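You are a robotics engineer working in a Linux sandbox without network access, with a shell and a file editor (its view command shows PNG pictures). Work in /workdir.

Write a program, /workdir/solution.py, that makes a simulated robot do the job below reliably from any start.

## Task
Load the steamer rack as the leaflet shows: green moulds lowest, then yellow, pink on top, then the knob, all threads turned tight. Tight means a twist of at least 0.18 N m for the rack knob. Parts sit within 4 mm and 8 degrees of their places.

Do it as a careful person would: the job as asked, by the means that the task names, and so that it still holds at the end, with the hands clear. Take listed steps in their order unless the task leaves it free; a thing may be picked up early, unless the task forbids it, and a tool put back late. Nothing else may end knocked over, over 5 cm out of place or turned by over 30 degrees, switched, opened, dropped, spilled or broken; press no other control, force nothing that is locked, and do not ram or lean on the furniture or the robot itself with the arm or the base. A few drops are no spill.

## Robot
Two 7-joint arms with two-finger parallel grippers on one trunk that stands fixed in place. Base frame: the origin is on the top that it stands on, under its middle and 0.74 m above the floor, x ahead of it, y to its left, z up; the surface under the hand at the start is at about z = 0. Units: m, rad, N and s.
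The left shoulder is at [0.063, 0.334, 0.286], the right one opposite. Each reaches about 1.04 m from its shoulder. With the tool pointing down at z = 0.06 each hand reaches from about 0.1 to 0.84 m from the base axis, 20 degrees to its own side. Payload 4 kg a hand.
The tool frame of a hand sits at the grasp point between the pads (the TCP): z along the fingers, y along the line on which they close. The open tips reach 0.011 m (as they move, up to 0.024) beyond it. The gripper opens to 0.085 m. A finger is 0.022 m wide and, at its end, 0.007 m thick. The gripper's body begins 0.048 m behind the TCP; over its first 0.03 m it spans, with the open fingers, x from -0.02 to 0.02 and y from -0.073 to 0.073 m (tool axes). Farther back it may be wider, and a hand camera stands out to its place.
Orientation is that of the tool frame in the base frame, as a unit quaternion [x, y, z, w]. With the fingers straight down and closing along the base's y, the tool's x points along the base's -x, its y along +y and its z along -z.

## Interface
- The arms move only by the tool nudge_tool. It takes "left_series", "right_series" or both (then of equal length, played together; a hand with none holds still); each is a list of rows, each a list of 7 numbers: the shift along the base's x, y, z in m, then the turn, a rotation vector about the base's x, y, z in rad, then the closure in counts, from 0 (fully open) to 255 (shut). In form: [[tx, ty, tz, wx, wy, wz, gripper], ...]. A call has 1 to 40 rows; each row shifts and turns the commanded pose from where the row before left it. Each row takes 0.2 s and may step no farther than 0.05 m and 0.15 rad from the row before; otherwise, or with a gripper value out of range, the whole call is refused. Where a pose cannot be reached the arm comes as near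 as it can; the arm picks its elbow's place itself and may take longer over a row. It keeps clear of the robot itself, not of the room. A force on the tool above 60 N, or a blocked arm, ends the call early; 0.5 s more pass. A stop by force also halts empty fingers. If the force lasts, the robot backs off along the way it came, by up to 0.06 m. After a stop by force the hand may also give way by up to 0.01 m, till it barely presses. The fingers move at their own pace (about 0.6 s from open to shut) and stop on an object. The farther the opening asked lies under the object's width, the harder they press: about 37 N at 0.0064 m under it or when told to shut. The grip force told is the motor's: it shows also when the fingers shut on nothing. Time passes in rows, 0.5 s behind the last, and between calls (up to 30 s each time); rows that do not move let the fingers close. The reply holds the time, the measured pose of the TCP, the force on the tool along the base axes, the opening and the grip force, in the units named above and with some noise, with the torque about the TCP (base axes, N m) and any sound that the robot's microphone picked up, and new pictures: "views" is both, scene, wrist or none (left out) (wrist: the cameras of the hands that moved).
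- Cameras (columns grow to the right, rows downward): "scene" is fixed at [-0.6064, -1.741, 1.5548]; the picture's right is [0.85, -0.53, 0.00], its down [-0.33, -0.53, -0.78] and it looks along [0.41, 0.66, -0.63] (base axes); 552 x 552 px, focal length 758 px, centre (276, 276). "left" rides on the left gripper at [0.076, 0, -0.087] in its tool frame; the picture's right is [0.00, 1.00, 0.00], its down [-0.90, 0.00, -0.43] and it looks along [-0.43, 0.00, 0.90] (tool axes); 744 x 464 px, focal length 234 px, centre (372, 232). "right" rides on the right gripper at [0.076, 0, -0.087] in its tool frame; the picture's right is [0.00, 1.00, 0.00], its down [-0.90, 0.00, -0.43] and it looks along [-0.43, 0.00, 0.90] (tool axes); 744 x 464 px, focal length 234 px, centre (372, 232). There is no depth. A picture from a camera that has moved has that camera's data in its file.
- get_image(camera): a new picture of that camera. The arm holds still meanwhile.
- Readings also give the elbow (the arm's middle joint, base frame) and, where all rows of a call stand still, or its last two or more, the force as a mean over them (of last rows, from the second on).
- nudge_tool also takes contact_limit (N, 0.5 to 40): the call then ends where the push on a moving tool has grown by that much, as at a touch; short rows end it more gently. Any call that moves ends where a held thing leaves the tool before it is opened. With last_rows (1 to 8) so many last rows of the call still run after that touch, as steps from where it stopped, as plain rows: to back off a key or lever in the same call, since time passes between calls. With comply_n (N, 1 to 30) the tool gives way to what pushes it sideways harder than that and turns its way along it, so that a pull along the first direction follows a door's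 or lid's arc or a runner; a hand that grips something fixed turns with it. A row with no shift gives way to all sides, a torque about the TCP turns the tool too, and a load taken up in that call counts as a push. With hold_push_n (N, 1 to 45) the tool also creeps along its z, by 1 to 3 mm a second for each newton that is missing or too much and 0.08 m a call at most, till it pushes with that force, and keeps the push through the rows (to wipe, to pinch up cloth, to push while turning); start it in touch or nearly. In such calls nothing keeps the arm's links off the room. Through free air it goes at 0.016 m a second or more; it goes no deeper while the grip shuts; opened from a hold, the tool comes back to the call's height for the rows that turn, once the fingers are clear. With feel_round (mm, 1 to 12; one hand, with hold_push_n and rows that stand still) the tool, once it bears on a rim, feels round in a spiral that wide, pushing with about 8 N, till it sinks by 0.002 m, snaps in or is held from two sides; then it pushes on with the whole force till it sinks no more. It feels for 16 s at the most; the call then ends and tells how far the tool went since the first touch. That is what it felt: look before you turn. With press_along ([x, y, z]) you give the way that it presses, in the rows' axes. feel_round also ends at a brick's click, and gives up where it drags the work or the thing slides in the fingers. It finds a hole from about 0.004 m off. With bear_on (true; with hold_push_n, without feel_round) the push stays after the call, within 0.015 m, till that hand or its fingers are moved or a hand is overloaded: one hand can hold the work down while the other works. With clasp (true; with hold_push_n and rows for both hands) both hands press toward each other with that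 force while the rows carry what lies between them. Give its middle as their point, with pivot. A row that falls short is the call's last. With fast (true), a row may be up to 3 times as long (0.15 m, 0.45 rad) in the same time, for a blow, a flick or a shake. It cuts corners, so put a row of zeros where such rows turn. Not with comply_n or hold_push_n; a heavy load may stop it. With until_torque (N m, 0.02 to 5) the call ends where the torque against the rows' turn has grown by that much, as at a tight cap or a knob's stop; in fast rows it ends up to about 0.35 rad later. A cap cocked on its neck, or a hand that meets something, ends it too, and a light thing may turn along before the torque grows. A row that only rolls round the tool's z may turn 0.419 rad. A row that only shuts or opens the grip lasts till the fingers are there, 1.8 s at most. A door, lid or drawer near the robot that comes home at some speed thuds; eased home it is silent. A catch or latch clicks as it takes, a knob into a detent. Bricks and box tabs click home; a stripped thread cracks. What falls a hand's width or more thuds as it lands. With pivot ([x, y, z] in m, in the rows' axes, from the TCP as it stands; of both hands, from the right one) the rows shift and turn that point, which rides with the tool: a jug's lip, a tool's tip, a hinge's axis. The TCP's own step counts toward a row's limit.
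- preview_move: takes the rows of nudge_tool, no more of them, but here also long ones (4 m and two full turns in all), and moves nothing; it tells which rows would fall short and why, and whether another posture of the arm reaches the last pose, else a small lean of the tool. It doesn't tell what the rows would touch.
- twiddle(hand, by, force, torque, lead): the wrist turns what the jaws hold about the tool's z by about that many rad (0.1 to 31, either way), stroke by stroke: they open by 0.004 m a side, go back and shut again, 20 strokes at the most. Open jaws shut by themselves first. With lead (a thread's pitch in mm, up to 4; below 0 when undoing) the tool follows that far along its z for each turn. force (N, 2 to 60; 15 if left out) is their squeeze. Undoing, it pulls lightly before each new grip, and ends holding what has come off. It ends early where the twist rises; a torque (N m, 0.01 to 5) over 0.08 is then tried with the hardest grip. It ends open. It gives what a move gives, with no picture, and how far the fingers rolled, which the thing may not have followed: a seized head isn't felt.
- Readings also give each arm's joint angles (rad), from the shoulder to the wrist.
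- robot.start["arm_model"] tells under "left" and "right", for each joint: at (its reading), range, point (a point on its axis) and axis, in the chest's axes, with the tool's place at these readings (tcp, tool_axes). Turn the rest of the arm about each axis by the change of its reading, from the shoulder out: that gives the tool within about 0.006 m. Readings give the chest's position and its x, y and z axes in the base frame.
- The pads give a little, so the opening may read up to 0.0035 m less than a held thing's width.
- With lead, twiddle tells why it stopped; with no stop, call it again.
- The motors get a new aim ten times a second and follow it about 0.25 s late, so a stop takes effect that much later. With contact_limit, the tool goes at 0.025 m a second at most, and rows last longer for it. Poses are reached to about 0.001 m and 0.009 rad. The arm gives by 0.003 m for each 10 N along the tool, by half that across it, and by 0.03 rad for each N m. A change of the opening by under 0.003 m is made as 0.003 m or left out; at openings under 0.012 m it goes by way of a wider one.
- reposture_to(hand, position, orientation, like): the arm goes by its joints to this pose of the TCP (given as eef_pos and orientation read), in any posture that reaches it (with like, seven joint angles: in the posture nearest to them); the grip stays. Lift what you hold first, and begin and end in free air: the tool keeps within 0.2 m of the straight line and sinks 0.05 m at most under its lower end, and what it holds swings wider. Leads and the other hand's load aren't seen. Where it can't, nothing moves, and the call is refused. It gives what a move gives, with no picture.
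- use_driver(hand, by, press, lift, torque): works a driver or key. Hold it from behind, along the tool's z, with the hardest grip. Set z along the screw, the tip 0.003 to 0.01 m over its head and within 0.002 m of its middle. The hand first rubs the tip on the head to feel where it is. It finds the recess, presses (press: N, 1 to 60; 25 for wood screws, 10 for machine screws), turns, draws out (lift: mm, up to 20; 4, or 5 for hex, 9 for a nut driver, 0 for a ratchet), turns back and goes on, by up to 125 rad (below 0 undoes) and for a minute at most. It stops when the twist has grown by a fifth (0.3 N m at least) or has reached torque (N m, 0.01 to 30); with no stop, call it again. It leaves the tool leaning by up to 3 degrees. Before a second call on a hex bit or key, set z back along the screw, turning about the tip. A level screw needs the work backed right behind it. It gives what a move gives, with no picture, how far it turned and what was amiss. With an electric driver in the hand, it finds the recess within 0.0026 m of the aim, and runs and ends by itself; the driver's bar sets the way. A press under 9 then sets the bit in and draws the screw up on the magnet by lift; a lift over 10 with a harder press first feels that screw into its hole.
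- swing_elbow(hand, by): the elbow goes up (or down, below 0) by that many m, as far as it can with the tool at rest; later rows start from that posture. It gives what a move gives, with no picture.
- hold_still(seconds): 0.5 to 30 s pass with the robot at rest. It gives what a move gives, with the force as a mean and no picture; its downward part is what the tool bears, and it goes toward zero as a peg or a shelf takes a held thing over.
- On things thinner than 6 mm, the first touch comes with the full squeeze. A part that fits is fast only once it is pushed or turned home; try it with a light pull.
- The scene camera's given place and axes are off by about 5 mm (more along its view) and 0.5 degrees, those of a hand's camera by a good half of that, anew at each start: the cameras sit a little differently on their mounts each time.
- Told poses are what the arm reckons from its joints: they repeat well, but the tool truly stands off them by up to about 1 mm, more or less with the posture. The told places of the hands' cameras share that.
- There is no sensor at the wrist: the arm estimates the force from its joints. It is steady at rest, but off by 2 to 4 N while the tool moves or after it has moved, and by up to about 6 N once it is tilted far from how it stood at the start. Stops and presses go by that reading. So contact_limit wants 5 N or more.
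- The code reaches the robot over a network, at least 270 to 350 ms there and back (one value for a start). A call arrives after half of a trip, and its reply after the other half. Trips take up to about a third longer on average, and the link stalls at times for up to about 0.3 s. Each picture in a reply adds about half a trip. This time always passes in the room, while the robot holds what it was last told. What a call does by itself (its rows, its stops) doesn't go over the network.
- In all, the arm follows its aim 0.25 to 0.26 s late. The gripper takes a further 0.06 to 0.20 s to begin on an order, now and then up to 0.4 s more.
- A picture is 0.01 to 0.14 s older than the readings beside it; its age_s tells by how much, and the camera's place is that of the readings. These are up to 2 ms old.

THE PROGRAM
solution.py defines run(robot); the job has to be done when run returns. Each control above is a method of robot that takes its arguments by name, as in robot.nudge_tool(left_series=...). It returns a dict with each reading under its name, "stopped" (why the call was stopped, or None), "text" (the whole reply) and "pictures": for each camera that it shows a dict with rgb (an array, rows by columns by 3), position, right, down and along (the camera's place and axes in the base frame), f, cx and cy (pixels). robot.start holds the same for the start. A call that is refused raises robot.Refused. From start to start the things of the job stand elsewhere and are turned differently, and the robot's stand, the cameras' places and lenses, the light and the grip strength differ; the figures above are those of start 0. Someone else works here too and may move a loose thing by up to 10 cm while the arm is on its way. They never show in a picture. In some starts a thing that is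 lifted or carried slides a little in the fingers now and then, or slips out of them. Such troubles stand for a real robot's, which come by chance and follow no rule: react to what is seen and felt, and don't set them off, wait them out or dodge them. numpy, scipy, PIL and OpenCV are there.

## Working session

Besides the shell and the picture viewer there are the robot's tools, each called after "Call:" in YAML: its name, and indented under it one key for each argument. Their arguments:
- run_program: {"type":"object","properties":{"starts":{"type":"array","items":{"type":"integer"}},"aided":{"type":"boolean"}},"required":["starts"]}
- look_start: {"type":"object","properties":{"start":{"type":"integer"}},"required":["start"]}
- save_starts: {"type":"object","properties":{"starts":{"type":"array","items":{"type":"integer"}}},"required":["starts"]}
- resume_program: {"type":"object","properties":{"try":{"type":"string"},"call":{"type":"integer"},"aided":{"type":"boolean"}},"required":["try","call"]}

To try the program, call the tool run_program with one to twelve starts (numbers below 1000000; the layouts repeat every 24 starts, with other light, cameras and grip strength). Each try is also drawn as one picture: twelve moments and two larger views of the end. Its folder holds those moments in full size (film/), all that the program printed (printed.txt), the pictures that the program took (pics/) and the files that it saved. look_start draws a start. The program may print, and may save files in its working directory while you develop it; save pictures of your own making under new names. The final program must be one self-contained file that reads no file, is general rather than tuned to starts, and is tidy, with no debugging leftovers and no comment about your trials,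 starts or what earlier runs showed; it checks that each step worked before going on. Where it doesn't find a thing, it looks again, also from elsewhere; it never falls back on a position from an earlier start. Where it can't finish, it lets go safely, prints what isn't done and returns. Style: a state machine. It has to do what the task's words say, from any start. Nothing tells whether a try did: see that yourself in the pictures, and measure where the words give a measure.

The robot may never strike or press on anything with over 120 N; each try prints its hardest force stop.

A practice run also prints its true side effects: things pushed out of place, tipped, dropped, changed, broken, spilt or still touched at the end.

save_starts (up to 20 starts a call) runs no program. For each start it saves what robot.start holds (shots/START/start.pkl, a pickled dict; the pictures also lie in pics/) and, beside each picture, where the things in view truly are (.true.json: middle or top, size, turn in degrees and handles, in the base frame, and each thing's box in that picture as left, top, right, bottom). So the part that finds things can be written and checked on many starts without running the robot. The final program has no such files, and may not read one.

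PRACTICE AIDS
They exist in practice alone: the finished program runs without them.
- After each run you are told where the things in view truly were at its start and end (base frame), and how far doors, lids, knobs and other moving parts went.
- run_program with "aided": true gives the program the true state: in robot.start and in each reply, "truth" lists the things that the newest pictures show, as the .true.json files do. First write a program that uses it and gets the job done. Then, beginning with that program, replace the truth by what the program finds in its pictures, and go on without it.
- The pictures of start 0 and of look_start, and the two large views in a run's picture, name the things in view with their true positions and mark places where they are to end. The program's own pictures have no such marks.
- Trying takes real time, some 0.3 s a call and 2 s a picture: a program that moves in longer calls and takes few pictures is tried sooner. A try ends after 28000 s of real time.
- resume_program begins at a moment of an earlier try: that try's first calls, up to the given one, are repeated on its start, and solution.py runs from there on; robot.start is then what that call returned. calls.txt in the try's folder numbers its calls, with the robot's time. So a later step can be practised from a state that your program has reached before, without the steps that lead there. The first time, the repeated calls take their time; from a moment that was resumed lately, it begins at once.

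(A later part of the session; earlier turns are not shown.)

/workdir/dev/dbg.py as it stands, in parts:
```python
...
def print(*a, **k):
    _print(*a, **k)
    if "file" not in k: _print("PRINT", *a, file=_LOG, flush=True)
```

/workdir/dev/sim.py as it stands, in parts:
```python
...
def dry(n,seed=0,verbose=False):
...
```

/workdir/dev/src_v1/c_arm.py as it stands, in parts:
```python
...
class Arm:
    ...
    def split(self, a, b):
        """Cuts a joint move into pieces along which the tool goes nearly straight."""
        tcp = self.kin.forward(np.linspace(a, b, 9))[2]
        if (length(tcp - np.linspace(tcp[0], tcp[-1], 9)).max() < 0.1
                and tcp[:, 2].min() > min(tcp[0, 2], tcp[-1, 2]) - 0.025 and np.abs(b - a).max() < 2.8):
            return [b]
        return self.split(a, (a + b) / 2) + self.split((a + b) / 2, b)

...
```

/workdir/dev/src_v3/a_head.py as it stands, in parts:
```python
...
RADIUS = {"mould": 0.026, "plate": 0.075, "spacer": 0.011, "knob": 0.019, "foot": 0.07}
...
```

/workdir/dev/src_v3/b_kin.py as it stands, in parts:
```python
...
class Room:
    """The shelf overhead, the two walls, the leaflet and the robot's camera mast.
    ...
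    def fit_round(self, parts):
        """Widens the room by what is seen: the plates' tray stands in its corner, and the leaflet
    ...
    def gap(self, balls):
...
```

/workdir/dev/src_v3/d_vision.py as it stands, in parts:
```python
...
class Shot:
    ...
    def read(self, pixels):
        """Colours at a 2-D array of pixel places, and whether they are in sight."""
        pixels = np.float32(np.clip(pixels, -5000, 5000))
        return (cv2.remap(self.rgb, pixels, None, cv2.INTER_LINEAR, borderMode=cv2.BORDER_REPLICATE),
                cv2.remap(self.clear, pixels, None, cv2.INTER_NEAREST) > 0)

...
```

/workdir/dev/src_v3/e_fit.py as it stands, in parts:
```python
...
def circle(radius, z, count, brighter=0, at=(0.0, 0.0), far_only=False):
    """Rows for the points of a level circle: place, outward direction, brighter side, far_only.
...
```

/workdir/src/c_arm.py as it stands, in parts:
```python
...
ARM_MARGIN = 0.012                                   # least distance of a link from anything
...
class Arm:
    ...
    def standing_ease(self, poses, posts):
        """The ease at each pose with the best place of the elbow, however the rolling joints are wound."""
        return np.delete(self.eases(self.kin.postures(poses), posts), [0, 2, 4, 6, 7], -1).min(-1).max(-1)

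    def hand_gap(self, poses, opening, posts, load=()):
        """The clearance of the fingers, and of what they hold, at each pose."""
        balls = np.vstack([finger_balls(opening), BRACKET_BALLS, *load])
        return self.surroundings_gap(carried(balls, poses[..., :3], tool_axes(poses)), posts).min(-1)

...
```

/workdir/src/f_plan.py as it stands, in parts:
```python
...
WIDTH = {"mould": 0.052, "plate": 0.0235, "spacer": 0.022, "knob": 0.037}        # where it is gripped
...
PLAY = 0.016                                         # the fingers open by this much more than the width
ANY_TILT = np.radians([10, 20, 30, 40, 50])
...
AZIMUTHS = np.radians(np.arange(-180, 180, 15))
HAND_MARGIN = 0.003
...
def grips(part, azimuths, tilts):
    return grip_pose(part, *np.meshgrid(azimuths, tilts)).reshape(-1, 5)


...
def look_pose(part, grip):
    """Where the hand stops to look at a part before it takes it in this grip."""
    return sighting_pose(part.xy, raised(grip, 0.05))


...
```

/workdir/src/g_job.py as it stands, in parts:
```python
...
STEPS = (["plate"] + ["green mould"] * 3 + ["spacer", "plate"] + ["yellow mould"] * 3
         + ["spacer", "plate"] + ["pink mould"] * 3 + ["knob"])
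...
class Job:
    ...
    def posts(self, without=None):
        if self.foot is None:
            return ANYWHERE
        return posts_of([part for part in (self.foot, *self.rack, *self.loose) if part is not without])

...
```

```bash
cd /workdir; cat dev/sim.py dev/par.sh dev/dbg.py dev/off.py dev/show.py dev/layouts.py; cat /tmp/a.txt | cut -c1-220
```

```text
"""kinematic dry run of the job's planning and motion; no vision"""
exec(open('/workdir/dev/layouts.py').read())
VIEWS=int(os.environ.get('VIEWS',0))
class Sim:
    class Refused(Exception): pass
    def __init__(s,n):
        s.start=pickle.load(open(f'/workdir/shots/{n%24}/start.pkl','rb')); s.t=0; s.sw=0; s.rng=np.random.default_rng(n); s.worst=9; s.trace=[]
        s.kin={k:Kinematics(s.start['arm_model'][k],np.array(s.start['chest position'])) for k in('left','right')}
        s.q={k:np.array(s.start[k+'_joint angles']) for k in s.kin}
        s.aim={k:(np.array(s.start[k+'_eef_pos']),Rotation.from_quat(s.start[k+'_orientation']).as_matrix()) for k in s.kin}; s.op={k:.085 for k in s.kin}
    def reply(s,k):
        return {k+'_joint angles':s.q[k].tolist(),k+'_eef_pos':s.aim[k][0].tolist(),k+'_orientation':Rotation.from_matrix(s.aim[k][1]).as_quat().tolist(),k+'_opening':s.op[k],k+'_finger_force':30,'stopped':None}
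    def nudge_tool(s,left_series=None,right_series=None,**o):
        k='left' if left_series else 'right'
        for r in left_series or right_series:
            assert length(np.array(r[:3]))<=.05 and length(np.array(r[3:6]))<=.15, r
            s.aim[k]=s.aim[k][0]+r[:3],Rotation.from_rotvec(r[3:6]).as_matrix()@s.aim[k][1]
            for _ in range(2): s.q[k]=s.kin[k].step(s.q[k],*s.aim[k])[0]
            s.op[k]=.085*(1-r[6]/255); s.t+=.2; s.trace.append((k,s.q[k]))
        s.t+=.9; return s.reply(k)
    def swing_elbow(s,hand,by):
        kin=s.kin[hand]; q=s.q[hand]; z0=kin.elbow_height(q); by+=s.rng.normal(0,.003)-.003*np.sign(by); s.sw+=1; s.t+=2
        for _ in range(200):
            J,rise,_,_=kin.jacobian(q); f=np.linalg.svd(J)[0][:,-1]; rate=f@rise
            if abs(rate)<.027*(by>0) or abs(kin.elbow_height(q)-z0)>abs(by): break
            q=kin.step(q+.03*f*np.sign(rate*by),*s.aim[hand])[0]
        s.q[hand]=q; return s.reply(hand)
def dry(n,seed=0,verbose=False):
    sim=Sim(n); job=Job(sim); parts=layout(n); line=[]; t0=time.process_time(); rng=np.random.default_rng(seed)
    for name,c in (Counter(STEPS)-Counter(p.name for p in parts)).items():
        for _ in range(c): parts.append(Part('mould',np.array([.05+.07*len(parts)%3,-.5]),0,0,name.split()[0])); line.append('(added)')
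    if seed:
        for p in [parts[k] for k in rng.choice(len(parts),2,replace=False)]:
            for _ in range(50):
                xy=p.xy+rng.uniform(.04,.1)*heading(rng.uniform(0,TAU))
                if all(length(xy-o.xy)>RADIUS[p.kind]+RADIUS[o.kind]+.012 for o in parts if o is not p) and min(length(xy-(.063,y)) for y in(.334,-.334,0))>RADIUS[p.kind]+.08: p.xy=xy; line.append(f'[{p.kind[0]}]'); break
    try:
        job.room.fit_round([p for _,p in detect(Shot(job.arms['left'],sim.start['pictures']['left']),.5) if p.kind=='plate'])
        for v in SURVEY_VIEWS*VIEWS:
            arm=job.arms[v[0]]; t1=sim.t
            try: arm.other.park(job.posts()); arm.stand_over(np.array(v[1]),math.radians(v[2]),job.posts())
            except Trouble as e: line.append(f'VIEW{SURVEY_VIEWS.index(v)}:{str(e)[4:28]}'); continue
            d=abs(math.degrees(wrap(arm.pose[3]-math.radians(v[2])))); line.append(f'{sim.t-t1:.0f}'+(f'v{d:.0f}' if d>20 else ''))
            job.room.fit_round([p for p in parts if length(p.xy-v[1][:2])<.3])
        job.foot=[p for p in parts if p.kind=='foot'][0]; job.loose=[p for p in parts if p.kind!='foot']; job.room.fit_round(parts); line.append(f'survey{sim.t:.0f}s')
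        while len(job.rack)<len(STEPS):
            t1=time.process_time()
            try:
                st=job.choose(); m=job.transfer
                if st!=job.approach: raise Trouble('no way')
                pass; arm=m.arm; t1=time.process_time()-t1
                arm.set_opening(WIDTH[m.part.kind]+PLAY); arm.go(job.way.legs,job.posts(m.part),ahead=m.legs())
            except Trouble as e:
                if 'no room' not in str(e) or line.count('re')>3: raise
                line.append('re'); continue
            job.loose.remove(m.part); job.vacant.append(m.part)
            arm.move(m.taking()); arm.go(legs_of(m.carry),job.posts(),ahead=[m.placing()]); arm.move(m.placing())
            if len(line)>40: raise Trouble('loop')
            (job.rack if m.goal.racked else job.loose).append(m.goal)
            line.append(f"{m.part.kind[0]}{arm.side[0].upper()}{'' if m.goal.racked else '~'}{job.way.cost:.1f}"+(f'({t1:.0f}s)' if t1>10 else ''))
        job.finish=None
        for arm in job.arms.values(): arm.park(job.posts())
    except Trouble as e:
        line.append(f'FAIL {STEPS[len(job.rack)%15]} {e} '+' '.join(f'{a.side[0]}{a.q.round(1)}' for a in job.arms.values()))
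    print(n,f'cpu{time.process_time()-t0:.0f} t{sim.t:.0f} sw{sim.sw}',' '.join(line),flush=True); return job
if __name__=='__main__':
    for a in sys.argv[1:]: dry(*map(int,a.split(':')))
#!/bin/bash
# par.sh out args... : dry runs on two cores
export OMP_NUM_THREADS=1; out=$1; shift; printf '%s\n' "$@" | xargs -P2 -n1 timeout ${TMO:-280} python3 /workdir/dev/sim.py > $out 2>&1; sort -n $out


# ---- development harness
import pickle as _pk, time as _tm, traceback as _tb
_LOG = open("log.txt", "w")
def L(*a):
    print(*a, file=_LOG, flush=True)
np.set_printoptions(precision=4, suppress=True, linewidth=200)
_N = [0, 0]; _SEEN = []; _JOB = [None]
def _shot(self):
    r = self.robot.get_image(camera=self.side); p = r["pictures"][self.side]; _N[0] += 1; _N[1] += 1
    job = _JOB[0]
    d = dict(side=self.side, picture=p, truth=r.get("truth"), mount=self.mount, readings={k: v for k, v in self.readings.items() if k not in ("pictures", "truth", "arm_model")}, state=getattr(job, "_state", ""))
    for k in ("loose", "rack"): d[k] = [(q.kind, q.xy, q.base, q.yaw, q.colour) for q in getattr(job, k)]
    d["foot"] = job.foot and job.foot.xy
    T = job.transfer
    if T: d["move"] = dict(part=(T.part.kind, T.part.xy, T.part.base, T.part.yaw, T.part.colour), goal=(T.goal.kind, T.goal.xy, T.goal.base, T.goal.yaw, T.goal.colour), pick=T.pick)
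    _pk.dump(d, open(f"s{_N[0]:03d}.pkl", "wb")); L(f"  #{_N[1]} shot s{_N[0]:03d}", self.side)
    if r.get("truth"):
        for t in r["truth"]:
            if t["name"].split()[-1] in RADIUS and t["centre"][2] < 0.03 or t["name"].endswith("foot"):
                if not any(n == t["name"] and length(np.array(c[:2]) - t["centre"][:2]) < 0.004 for n, c in _SEEN):
                    if job.foot is not None: L("    TRUTH NEW PLACE", t["name"], t["centre"], t.get("yaw"), t.get("tilt"))
                    _SEEN.append((t["name"], t["centre"]))
    if r.get("truth") and job.foot is not None:
        L("    truth near rack:", [(t["name"].split()[0][:3] + t["name"].split()[-1][:2], t["centre"], t.get("yaw"), t.get("tilt")) for t in r["truth"] if length(np.array(t.get("centre", [9, 9])[:2]) - job.foot.xy) < 0.08][-4:])
    return Shot(self, p)
Arm.shot = _shot
_call = Arm.call
def _c(self, control, **a):
    _call(self, control, **a); r = self.readings; _N[1] += 1
    rows = a.get(self.side + "_series")
    L(f"  #{_N[1]} t{r['t']} {self.side[0]} {len(rows) if rows else 'other'} {({k: v for k, v in a.items() if 'series' not in k and k not in ('position', 'orientation', 'like', 'hand')})} pos {self.position} F {r[self.side + '_contact_force']} M {r[self.side + '_moment']} open {self.opening} grip {r[self.side + '_finger_force']} q {self.q.round(2)} stop {r['stopped']}",
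      [l for l in r["text"].split("\n") if not l.startswith(("left_", "right_", "t:", "chest", "truth", "left joints allow", "right joints allow"))][:4] or "")
    _QS.append((_N[1], self.side, self.q))
    return r["stopped"]
_QS = []
Arm.call = _c
_fit = fit
def fit(shots, parts, *a, **k):
    before = [np.r_[p.xy, p.base] for p in parts]; m = _fit(shots, parts, *a, **k)
    if len(parts) == 1: L(f"  fit {parts[0].name} n{len(shots)} -> {parts[0].xy} base {parts[0].base:.4f} yaw {math.degrees(parts[0].yaw):.1f} d {((np.r_[parts[0].xy, parts[0].base] - before[0]) * 1000).round(1)} match {m.round(2)}")
    else: L(f"  fit {len(parts)} parts match {m.round(2)} mount {(shots[0].arm.mount * 1000).round(1)}")
    return m
def _wrap(name):
    f = getattr(Job, name)
    def g(self):
        _JOB[0] = self; self._state = name; t = _tm.process_time(); L(f"== {name} (rack {len(self.rack)})")
        try: n = f(self)
        except Exception as e:
            L("!! ", name, repr(e))
            if not isinstance(e, Trouble): L(_tb.format_exc())
            raise
        if name == "choose" and n == self.approach: T = self.transfer; L(f"  plan {T.arm.side} {T.part.name} {T.part.xy} -> {T.goal.xy} az {np.degrees(T.pick[3]):.0f}->{np.degrees(T.place[3]):.0f} tilt {np.degrees(T.pick[4]):.0f} cost {self.way.cost:.2f} legs {len(self.way.legs)} cpu {_tm.process_time() - t:.1f}")
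        if name == "survey": L("  parts", [(p.name, p.xy.round(4).tolist()) for p in [self.foot] + self.loose if p])
        return n
    g.__name__ = name
    setattr(Job, name, g)
for _n, _f in list(vars(Job).items()):
    if callable(_f) and _n in ("survey", "choose", "approach", "grasp", "carry", "align", "seat", "release", "check", "tighten", "screw", "recover", "finish", "give_up", "put_back", "unscrew", "search"): _wrap(_n)

_sr = sight_rod
def sight_rod(shot, xy, *a):
    r = _sr(shot, xy, *a); L("  rod", r[0], round(r[1], 2), ((r[0] - xy) * 1000).round(1)); return r
_nt = Job.notice
def _notice(self, shot):
    c = _nt(self, shot)
    if c: L("  NOTICED", [(p.name, p.xy.round(3).tolist()) for p in [self.foot] + self.loose])
    return c
Job.notice = _notice

_sd = sight_disc
def sight_disc(shot, disc, within):
    r = _sd(shot, disc, within); L("  disc", disc.kind, None if r is None else (((r.xy - disc.xy) * 1000).round(1), round(math.degrees(r.yaw - disc.yaw), 1))); return r
_print = print
def print(*a, **k):
    _print(*a, **k)
    if "file" not in k: _print("PRINT", *a, file=_LOG, flush=True)
"""offline helpers: load the sources, make arms from saved readings"""
import glob, pickle, sys, os, json, time
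for f in sorted(glob.glob('/workdir/src/*.py')): exec(compile(open(f).read(), f, 'exec'))
np.set_printoptions(precision=3, suppress=True, linewidth=220)
class FakeRobot:
    class Refused(Exception): pass
    def __init__(s, n): s.start = pickle.load(open(f'/workdir/shots/{n%24}/start.pkl', 'rb'))
def make_arms(n):
    robot = FakeRobot(n); room = Room(); readings = dict(robot.start)
    arms = {s: Arm(robot, s, readings, room) for s in ("left", "right")}
    arms["left"].other, arms["right"].other = arms["right"], arms["left"]
    return arms, readings, room
KINDS = {'foot':'foot','plate':'plate','mould':'mould','spacer':'spacer','knob':'knob'}
def truth_parts(truth):
    out = []
    for t in truth:
        k = t['name'].split()[-1]
        if k in KINDS:
            c = t['centre']; col = t['name'].split()[0] if k == 'mould' else ''
            out.append(Part(k, np.array(c[:2]), round(c[2] - HEIGHT[k] / 2, 4), math.radians(t['yaw'] + 90), col))
    return out
def merge(parts):
    out = []
    for p in parts:
        if not any(p.kind == o.kind and length(p.xy - o.xy) < 0.01 for o in out): out.append(p)
    return out
def load_survey(d):
    n = int(d.rstrip('/').split('start')[-1]); arms, readings, room = make_arms(n)
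    shots = []; truth = []
    for v in pickle.load(open(d + '/survey.pkl', 'rb')):
        readings.update(v['readings']); s = Shot(arms[v['side']], v['picture']); s.i = v['i']; s.raw = v['picture']['rgb']; shots.append(s); truth += truth_parts(v['truth'] or [])
    return arms, shots, merge(truth)
def load_shot(d, n):
    k = int(d.rstrip('/').split('start')[-1]); arms, readings, room = make_arms(k)
    v = pickle.load(open(f'{d}/s{n:03d}.pkl', 'rb')); readings.update(v['readings']); arm = arms[v['side']]; arm.mount = v['mount']
    v['rack'] = [Part(*a) for a in v['rack']]; v['loose'] = [Part(*a) for a in v['loose']]
    return Shot(arm, v['picture']), v
import sys,pickle,numpy as np,cv2,glob
# show.py cols scale [run/]n[:box] ...   run like 014_start1
cols=int(sys.argv[1]); sc=float(sys.argv[2]); ims=[]; box=None
for a in sys.argv[3:]:
    if '/' in a: d,a=a.split('/'); d=glob.glob(f'/workdir/runs/{d.replace("s","_start")}')[0]
    n,*b=a.split(':'); im=np.asarray(pickle.load(open(f'{d}/s{int(n):03d}.pkl','rb'))['picture']['rgb'])[...,::-1]
    if b: box=list(map(int,b[0].split(',')))
    if box: im=im[box[1]:box[3],box[0]:box[2]]
    im=cv2.resize(im,None,fx=sc,fy=sc,interpolation=cv2.INTER_CUBIC if sc>1 else cv2.INTER_AREA); cv2.putText(im,d.split('start')[1]+'/'+n,(3,14),0,.5,(255,255,0)); ims.append(im)
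while len(ims)%cols: ims.append(ims[0]*0)
cv2.imwrite('/workdir/pics/z.png',np.vstack([np.hstack(ims[i:i+cols]) for i in range(0,len(ims),cols)]))
exec(open('/workdir/dev/off.py').read())
EXTRA={2:[('green',.18,-.162)],17:[('green',.19,-.16)],18:[('yellow',.16,-.30)],20:[('green',.23,-.162),('yellow',.10,-.23)],23:[('pink',.15,-.30)]}
def layout(n):
    parts=[]
    for f in glob.glob(f'/workdir/shots/{n}/pics/*.true.json'):
        j=json.load(open(f)); parts+=truth_parts(j if isinstance(j,list) else next(v for v in j.values() if isinstance(v,list)))
    parts=merge(parts)+[Part('mould',np.array([x,y]),0.004,0,c) for c,x,y in EXTRA.get(n,[])]
    return parts
def offline_park(arms,readings,posts):
    for side,arm in arms.items():
        arm.travel=lambda q,posts,side=side: readings.update({side+'_joint angles':q.tolist()})
        readings[side+'_eef_pos']=[9,9,9]; arm.park(posts)
No way was found to bring a spacer to the rack.
17 cpu18 t279 sw19 [s] [m] survey0s pL1.3 mR1.4 mR0.9 mL0.5 sL1.1 pL0.5 mR0.7 mR0.4 mR0.4 FAIL spacer no way l[ 0.5  0.7  2.   2.2 -0.7  1.4 -1. ] r[-2.4  0.7 -1.7  2.1  0.7  1.3  0.1]
17 cpu24 t470 sw36 [p] [m] survey0s pL1.3 mR1.4 mR0.9 mL0.5 sL1.1 pL0.5 mR0.7 mR0.4 mR0.4 sL0.7 pL0.6 mR1.2 mR0.8 mR0.9 kL0.5
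No way was found to bring a green mould to the rack.
1 cpu16 t88 sw5 [m] [m] survey0s pL0.8 mR2.0 mR2.3 FAIL green mould no way l[ 1.4  0.6  1.9  2.1 -0.6  1.3 -2.2] r[ 1.  -0.1  2.4  2.1  0.1  1.   1.9]
1 cpu31 t455 sw35 [p] [m] survey0s pL0.8 mR2.0 mR2.2 mR2.8 sL1.8 pL0.9 mR1.8 mR2.5 mR1.3 sL1.1 pL1.0 mR0.6 mR0.4 mR0.5 kL0.5
2 cpu27 t432 sw31 [s] [m] survey0s pL1.8 mR0.4 mR1.0 mR0.5 sL1.7 pL0.6 mR0.8 mR1.2 mR0.4 sL1.0 pL0.9 mR1.8 mR0.5 mR0.3 kL0.4
No way was found to bring a green mould to the rack.
4 cpu14 t103 sw8 [m] [m] survey0s pL1.2 mR0.8 mR1.9 FAIL green mould no way l[ 0.5  0.1  0.4  2.1 -0.   1.   1.4] r[ 1.1 -0.1  2.4  2.1  0.1  1.   2. ]
2 cpu28 t430 sw29 [m] survey0s pL1.8 mR0.4 mR1.0 mR0.5 sL2.0(11s) pL0.6 mR0.8 mR1.2 mR0.4 sL0.6 pL1.0 mR1.8 mR0.4 mR0.3 kL0.4
No way was found to bring a green mould to the rack.
6 cpu12 t76 sw2 [m] [m] survey0s pL2.3 mR0.4 mR0.8 FAIL green mould no way l[-2.7 -0.7 -1.3  2.1 -0.7  1.3 -1.9] r[-2.4  0.7 -1.7  2.1  0.7  1.3  2. ]
4 cpu38 t410 sw26 [p] [m] survey0s pL1.2 mR0.8 mR1.9 mR2.5 sL0.8 pL0.9 mR2.5 mR1.9 mR0.5 sL3.6 pL2.6 mR0.7 mR0.6 mR0.3 kL~2.5 kL1.9
No way was found to bring a green mould to the rack.
0 cpu10 t79 sw1 [m] [m] survey0s pL1.5 mR1.3 mR0.7 FAIL green mould no way l[ 0.5  0.1  0.3  2.1 -0.   1.   1.9] r[-1.9  0.1 -0.6  2.1  0.1  1.   1.4]
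6 cpu38 t442 sw26 [p] [m] survey0s pL2.3 mR0.4 mR0.8 mR0.9 sL2.6 pL2.5 mR0.5 mR0.3 mL2.3 sL2.8 pL1.6 mR0.5 mR0.4 mR0.3 kL0.4
0 cpu20 t358 sw14 [p] [m] survey0s pL1.5 mR1.3 mR0.7 mR0.6 sL0.9 pL0.7 mR0.8 mR0.4 mR0.6 sL0.7 pL0.8 mR0.9 mR0.4 mR0.3 kL0.7
20 cpu29 t416 sw27 [s] [m] survey0s pL0.5 mR0.4 mR0.5 mR0.5 sL2.6 pL2.5 mR1.3 mR0.5 mR0.3 sL2.9 pL2.3 mR0.5 mR0.3 mR0.6 kL1.6
20 cpu21 t398 sw22 [p] [m] survey0s pL0.5 mR0.4 mR0.5 mR0.5 sL2.6 pL2.5 mR1.3 mR0.5 mR0.3 sL2.7 pL2.4 mR0.5 mR0.3 mR0.4 kL1.6
No way was found to bring a green mould to the rack.
21 cpu13 t84 sw5 [m] [m] survey0s pL0.7 mR2.2 mR0.9 FAIL green mould no way l[ 0.3  0.1  0.2  2.1 -0.   1.   2.1] r[-2.2  1.1 -2.   2.1  0.9  1.7  0.5]
21 cpu20 t367 sw23 [p] [m] survey0s pL0.7 mR2.2 mR0.9 mR0.7 sL0.9 pL0.7 mR0.6 mR0.7 mR0.4 sL0.7 pL0.6 mR0.7 mR0.5 mR0.4 kL0.3
No way was found to bring a green mould to the rack.
10 cpu10 t64 sw2 [m] [m] survey0s pL0.6 mR1.8 mR2.2 FAIL green mould no way l[ 0.2  0.1  0.1  2.1 -0.   1.   1.1] r[ 0.9 -0.1  2.3  2.1  0.1  1.   1.4]
No way was found to bring a green mould to the rack.
14 cpu8 t74 sw2 [m] [m] survey0s pL0.6 mR0.3 mR0.3 FAIL green mould no way l[-1.4  0.1 -0.8  2.1  0.1  1.   2. ] r[-2.4  0.7 -1.7  2.1  0.7  1.3  0.2]
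10 cpu20 t325 sw12 [p] [m] survey0s pL0.6 mR1.8 mR2.2 mR2.1 sL1.4 pL0.9 mR0.7 mR0.4 mR0.6 sL0.6 pL0.6 mR0.5 mR0.3 mR0.3 kL0.4
14 cpu27 t406 sw24 [p] [m] survey0s pL0.6 mR0.3 mR0.3 mR0.4 sL1.7 pL0.7 mR0.6 mR0.3 mR0.3 sL1.0 pL1.3 mR1.0 mR0.4 mR0.3 kL0.6
```

```bash
cd /workdir; grep -h "TRUTH NEW PLACE" runs/*/log.txt | cut -c1-160 | head -40; ls runs; cat > /tmp/dg.py <<'E'
import sys
sys.argv=sys.argv[:1]+sys.argv[1:]
args=sys.argv[1:]; sys.argv=sys.argv[:1]
exec(open('/workdir/dev/sim.py').read().replace("if __name__=='__main__':","if 0:"))
import matplotlib
E
python3 -c "import matplotlib; print(matplotlib.__version__)"
```

```text
    TRUTH NEW PLACE steamer plate [0.194, -0.004, 0.014] -90.0 0
    TRUTH NEW PLACE steamer plate [0.192, -0.008, 0.014] -93.0 0
    TRUTH NEW PLACE rack spacer [0.207, 0.204, 0.017] -132.0 0
    TRUTH NEW PLACE rack spacer [0.203, 0.203, 0.017] -36.0 0
    TRUTH NEW PLACE steamer rack foot [0.252, 0.158, 0.081] 116.0 0
    TRUTH NEW PLACE steamer plate [0.21, 0.486, 0.014] -95.0 0
    TRUTH NEW PLACE rack spacer [0.19, 0.321, 0.017] -41.0 0
    TRUTH NEW PLACE rack knob [0.353, 0.239, 0.024] 125.0 0
    TRUTH NEW PLACE steamer rack foot [0.281, 0.1, 0.081] 130.0 0
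    TRUTH NEW PLACE steamer plate [0.219, 0.56, 0.014] -90.0 0
    TRUTH NEW PLACE rack spacer [0.211, 0.396, 0.017] -38.0 0
    TRUTH NEW PLACE rack knob [0.38, 0.326, 0.024] 130.0 0
    TRUTH NEW PLACE yellow cake mould [0.14, -0.398, 0.017] -104.0 0
    TRUTH NEW PLACE rack spacer [0.302, 0.514, 0.013] -103.0 0
    TRUTH NEW PLACE steamer rack foot [0.403, 0.001, 0.081] -56.0 0
003_start7
004_start7
005_start7
006_start1
007_start7
008_start0
008_start1
008_start2
009_start7
010_start7
011_start7
012_start7
013_start7
014_start1
014_start2
014_start4
014_start7
015_start20
016_start20
017_start20
018_start20
019_start0
019_start12
019_start2
019_start7
020_start12
021_start7
022_start7
023_start7Traceback (most recent call last):
  File "<string>", line 1, in <module>
    import matplotlib; print(matplotlib.__version__)
    ^^^^^^^^^^^^^^^^^
ModuleNotFoundError: No module named 'matplotlib'
```

```bash
cd /workdir; cat > dev/fail.py <<'E'
"""dry run, then draw the table and the room of the failing part's grips"""
import sys
args=sys.argv[1:]
exec(open('/workdir/dev/sim.py').read().replace("if __name__=='__main__':","if 0:"))
def draw(job,name):
    im=np.full((650,520,3),255,np.uint8); P=lambda xy:(int((xy[0]+.2)*600),int((.6-xy[1])*500))
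    im=np.full((780,520,3),255,np.uint8); P=lambda xy:(int((xy[0]+.2)*600),int((.65-xy[1])*600))
    col={'green':(0,160,0),'yellow':(0,200,220),'pink':(180,100,255),'':(90,90,90)}
    for p in [job.foot]+job.loose+job.rack: cv2.circle(im,P(p.xy),int(RADIUS[p.kind]*600),col[p.colour],2 if p.name==name else 1)
    for y in(.334,-.334,0): cv2.circle(im,P((.063*(y!=0),y)),30,(0,0,0),2)
    r=job.room; cv2.line(im,P((r.shelf_front,-.65)),P((r.shelf_front,.65)),(255,0,0)); cv2.line(im,P((r.leaflet_front,-.65)),P((r.leaflet_front,r.leaflet_side)),(0,0,255)); cv2.line(im,P((-.2,r.side_wall)),P((.7,r.side_wall)),(0,0,0))
    return im
ims=[]
for a in args:
    job=dry(*map(int,a.split(':'))); name=STEPS[len(job.rack)%15]
    for p in job.loose:
        if p.name==name:
            for arm in job.arms.values():
                poses=grips(p,AZIMUTHS,ANY_TILT); posts=job.posts(p)
                descent = poses + np.linspace(0, 0.09, 7)[:, None, None] * (0, 0, 1, 0, 0)
                g=arm.hand_gap(descent, WIDTH[p.kind] + PLAY, posts).min(0); e=arm.standing_ease(poses,posts)
                looks=np.array([look_pose(p,k) for k in poses]); le=arm.standing_ease(looks,posts); lg=arm.hand_gap(looks,WIDTH[p.kind]+PLAY,posts)
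                print(' ',p.name,p.xy,arm.side,'hand',(g>HAND_MARGIN).sum(),'stand',(e>0).sum(),'both',((g>HAND_MARGIN)&(e>0)).sum(),'look',((g>HAND_MARGIN)&(e>0)&(le>0)&(lg>ARM_MARGIN)).sum(),'bestgap',g[e>0].max(initial=-1).round(4))
    ims.append(draw(job,name))
cv2.imwrite('/workdir/pics/z.png',np.hstack(ims))
E
export OMP_NUM_THREADS=1; rm -f pics/z.png; python3 dev/fail.py 0:2 0:3 17:2 17:3 2>&1 | cut -c1-200
```

```text
No way was found to bring a green mould to the rack.
0 cpu10 t79 sw1 [m] [m] survey0s pL1.5 mR1.3 mR0.7 FAIL green mould no way l[ 0.5  0.1  0.3  2.1 -0.   1.   1.9] r[-1.9  0.1 -0.6  2.1  0.1  1.   1.4]
  green mould [ 0.46  -0.419] left hand 0 stand 14 both 0 look 0 bestgap -0.0163
  green mould [ 0.46  -0.419] right hand 0 stand 50 both 0 look 0 bestgap -0.0111
0 cpu18 t358 sw14 [p] [m] survey0s pL1.5 mR1.3 mR0.7 mR0.6 sL0.9 pL0.7 mR0.8 mR0.4 mR0.6 sL0.7 pL0.8 mR0.9 mR0.4 mR0.3 kL0.7
No way was found to bring a spacer to the rack.
17 cpu20 t279 sw19 [s] [m] survey0s pL1.3 mR1.4 mR0.9 mL0.5 sL1.1 pL0.5 mR0.7 mR0.4 mR0.4 FAIL spacer no way l[ 0.5  0.7  2.   2.2 -0.7  1.4 -1. ] r[-2.4  0.7 -1.7  2.1  0.7  1.3  0.1]
  spacer [0.451 0.58 ] left hand 0 stand 13 both 0 look 0 bestgap 0.0024
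  spacer [0.451 0.58 ] right hand 0 stand 0 both 0 look 0 bestgap -1.0
17 cpu30 t470 sw36 [p] [m] survey0s pL1.3 mR1.4 mR0.9 mL0.5 sL1.1 pL0.5 mR0.7 mR0.4 mR0.4 sL0.7 pL0.6 mR1.2 mR0.8 mR0.9 kL0.5
```

View /workdir/pics/z.png

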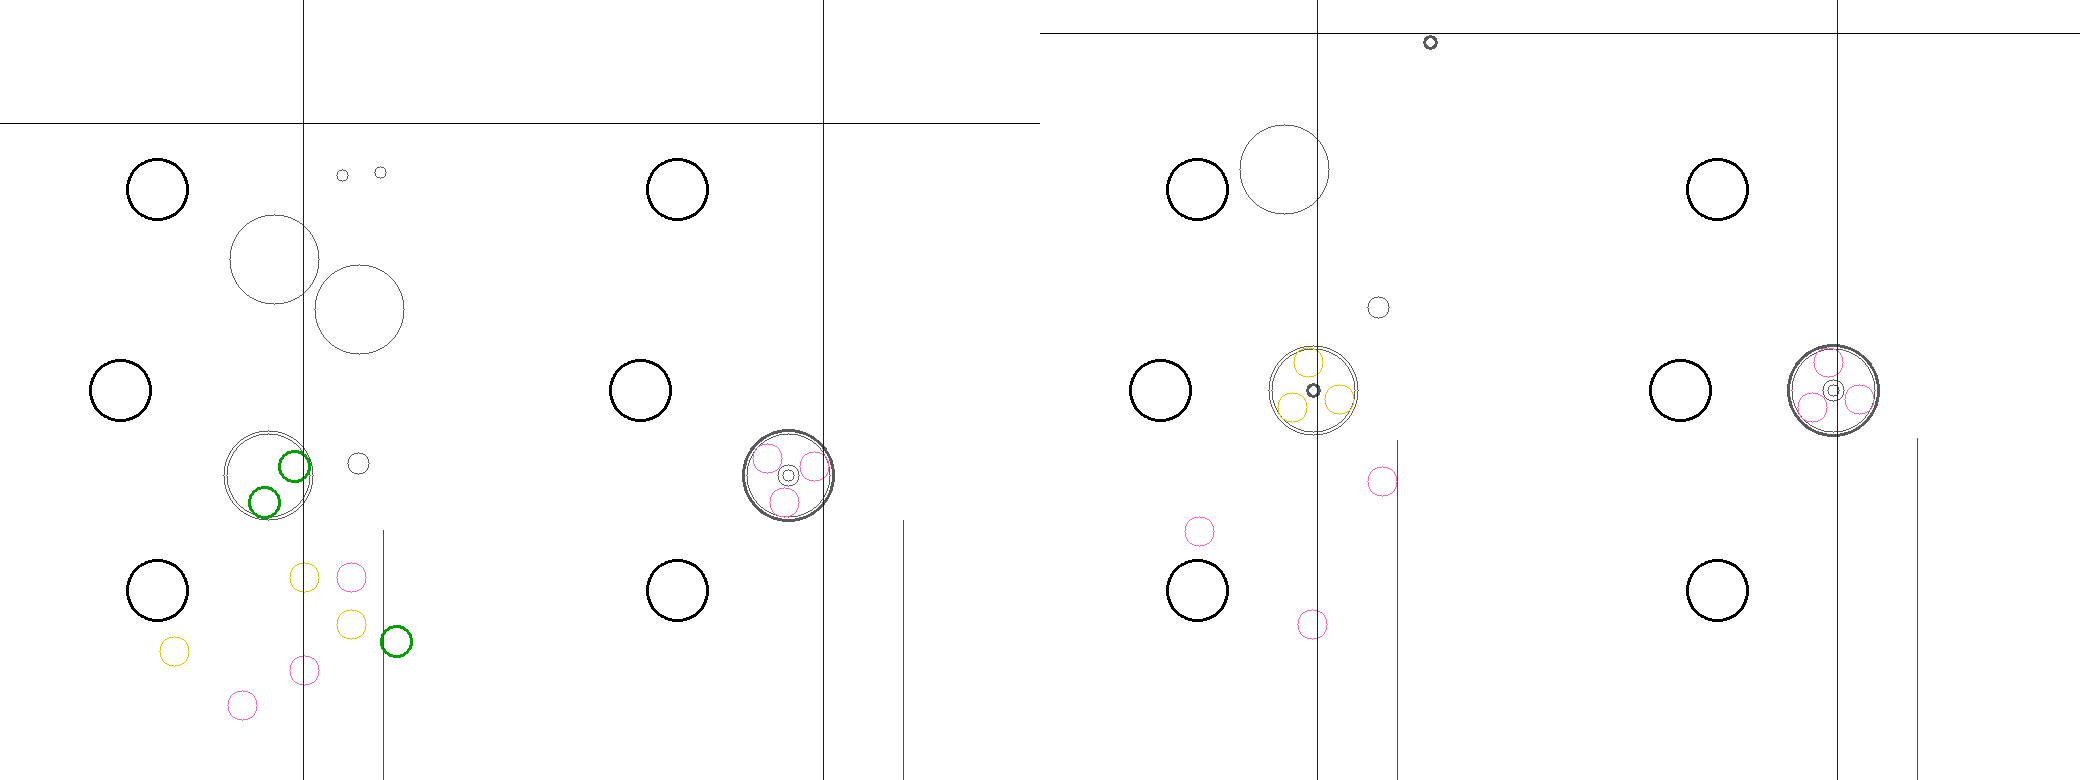

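View /workdir/start0/pics/000_scene.png

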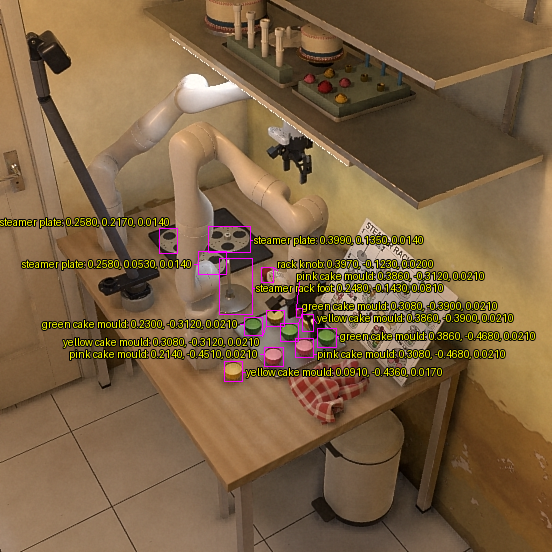

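```bash
cd /workdir; python3 - <<'E'
s=open('dev/sim.py').read()
s=s.replace("""    if seed:
""","""    if seed:
        rng=np.random.default_rng([seed,n]); room=Room(); room.fit_round(parts)
""")
s=s.replace(">RADIUS[p.kind]+.08: p.xy=xy",">RADIUS[p.kind]+.08 and room.gap(np.array([[*xy,.02,RADIUS[p.kind]]]))[0]>.025: p.xy=xy")
s=s.replace("rng.choice(len(parts),2,replace=False)","rng.choice(len(parts),int(os.environ.get('MOVED',3)),replace=False)")
open('dev/sim.py','w').write(s)
E
nohup dev/par.sh /tmp/a.txt $(for n in $(seq 0 23); do echo $n:1 $n:2; done) > /dev/null 2>&1 &
ls runs/019_start7/*.pkl | wc -l; grep -h "disc\|rod " runs/019_start7/log.txt | cut -c1-100 | head -60
```

```text
51
  rod [0.404  0.0027] 0.91 [-1.1  0.5]
  disc plate (array([ 0.2, -0.8]), -0.2)
  disc plate (array([-0.3, -1.3]), -0.2)
  disc plate (array([-0.4,  0.2]), -0.0)
  disc plate (array([0.1, 0.3]), 0.1)
  disc plate (array([ 0.4, -0.3]), -0.4)
  disc plate (array([-0. ,  0.6]), 0.1)
  disc plate (array([-0.1,  0. ]), -0.0)
  rod [0.4035 0.0015] 0.71 [-0.5 -1.2]
  disc plate (array([ 0.5, -0.4]), 0.2)
  rod [0.4036 0.0022] 0.92 [0.1 0.7]
  disc plate (array([0.4, 0.2]), -0.3)
  disc plate (array([ 0.4, -0.5]), -0.1)
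  disc plate (array([ 0.1, -0.9]), 0.9)
  disc plate (array([-1.1,  0.4]), -1.0)
  disc plate (array([0.2, 0.3]), 0.5)
  disc plate (array([0.3, 0.1]), 0.1)
  disc plate (array([-0.1, -0.1]), 0.0)
  rod [0.4037 0.0019] 0.81 [ 0.1 -0.3]
  disc plate (array([ 0.8, -0.2]), 0.2)
  rod [0.4037 0.0024] 0.89 [0.  0.5]
  disc plate (array([ 0.6, -0.4]), 0.4)
  disc plate (array([-0.2, -1.1]), -0.1)
  disc plate (array([-0.1, -0.2]), 0.0)
  disc plate (array([ 0.4, -0.4]), -0.2)
  disc plate (array([-0.1,  0.2]), 1.2)
  disc plate (array([-0.6,  0.4]), -0.1)
  disc plate (array([0.1, 0. ]), 0.0)
  rod [0.4034 0.0021] 0.74 [-0.3 -0.3]
  disc plate (array([0.2, 0.7]), -12.6)
```

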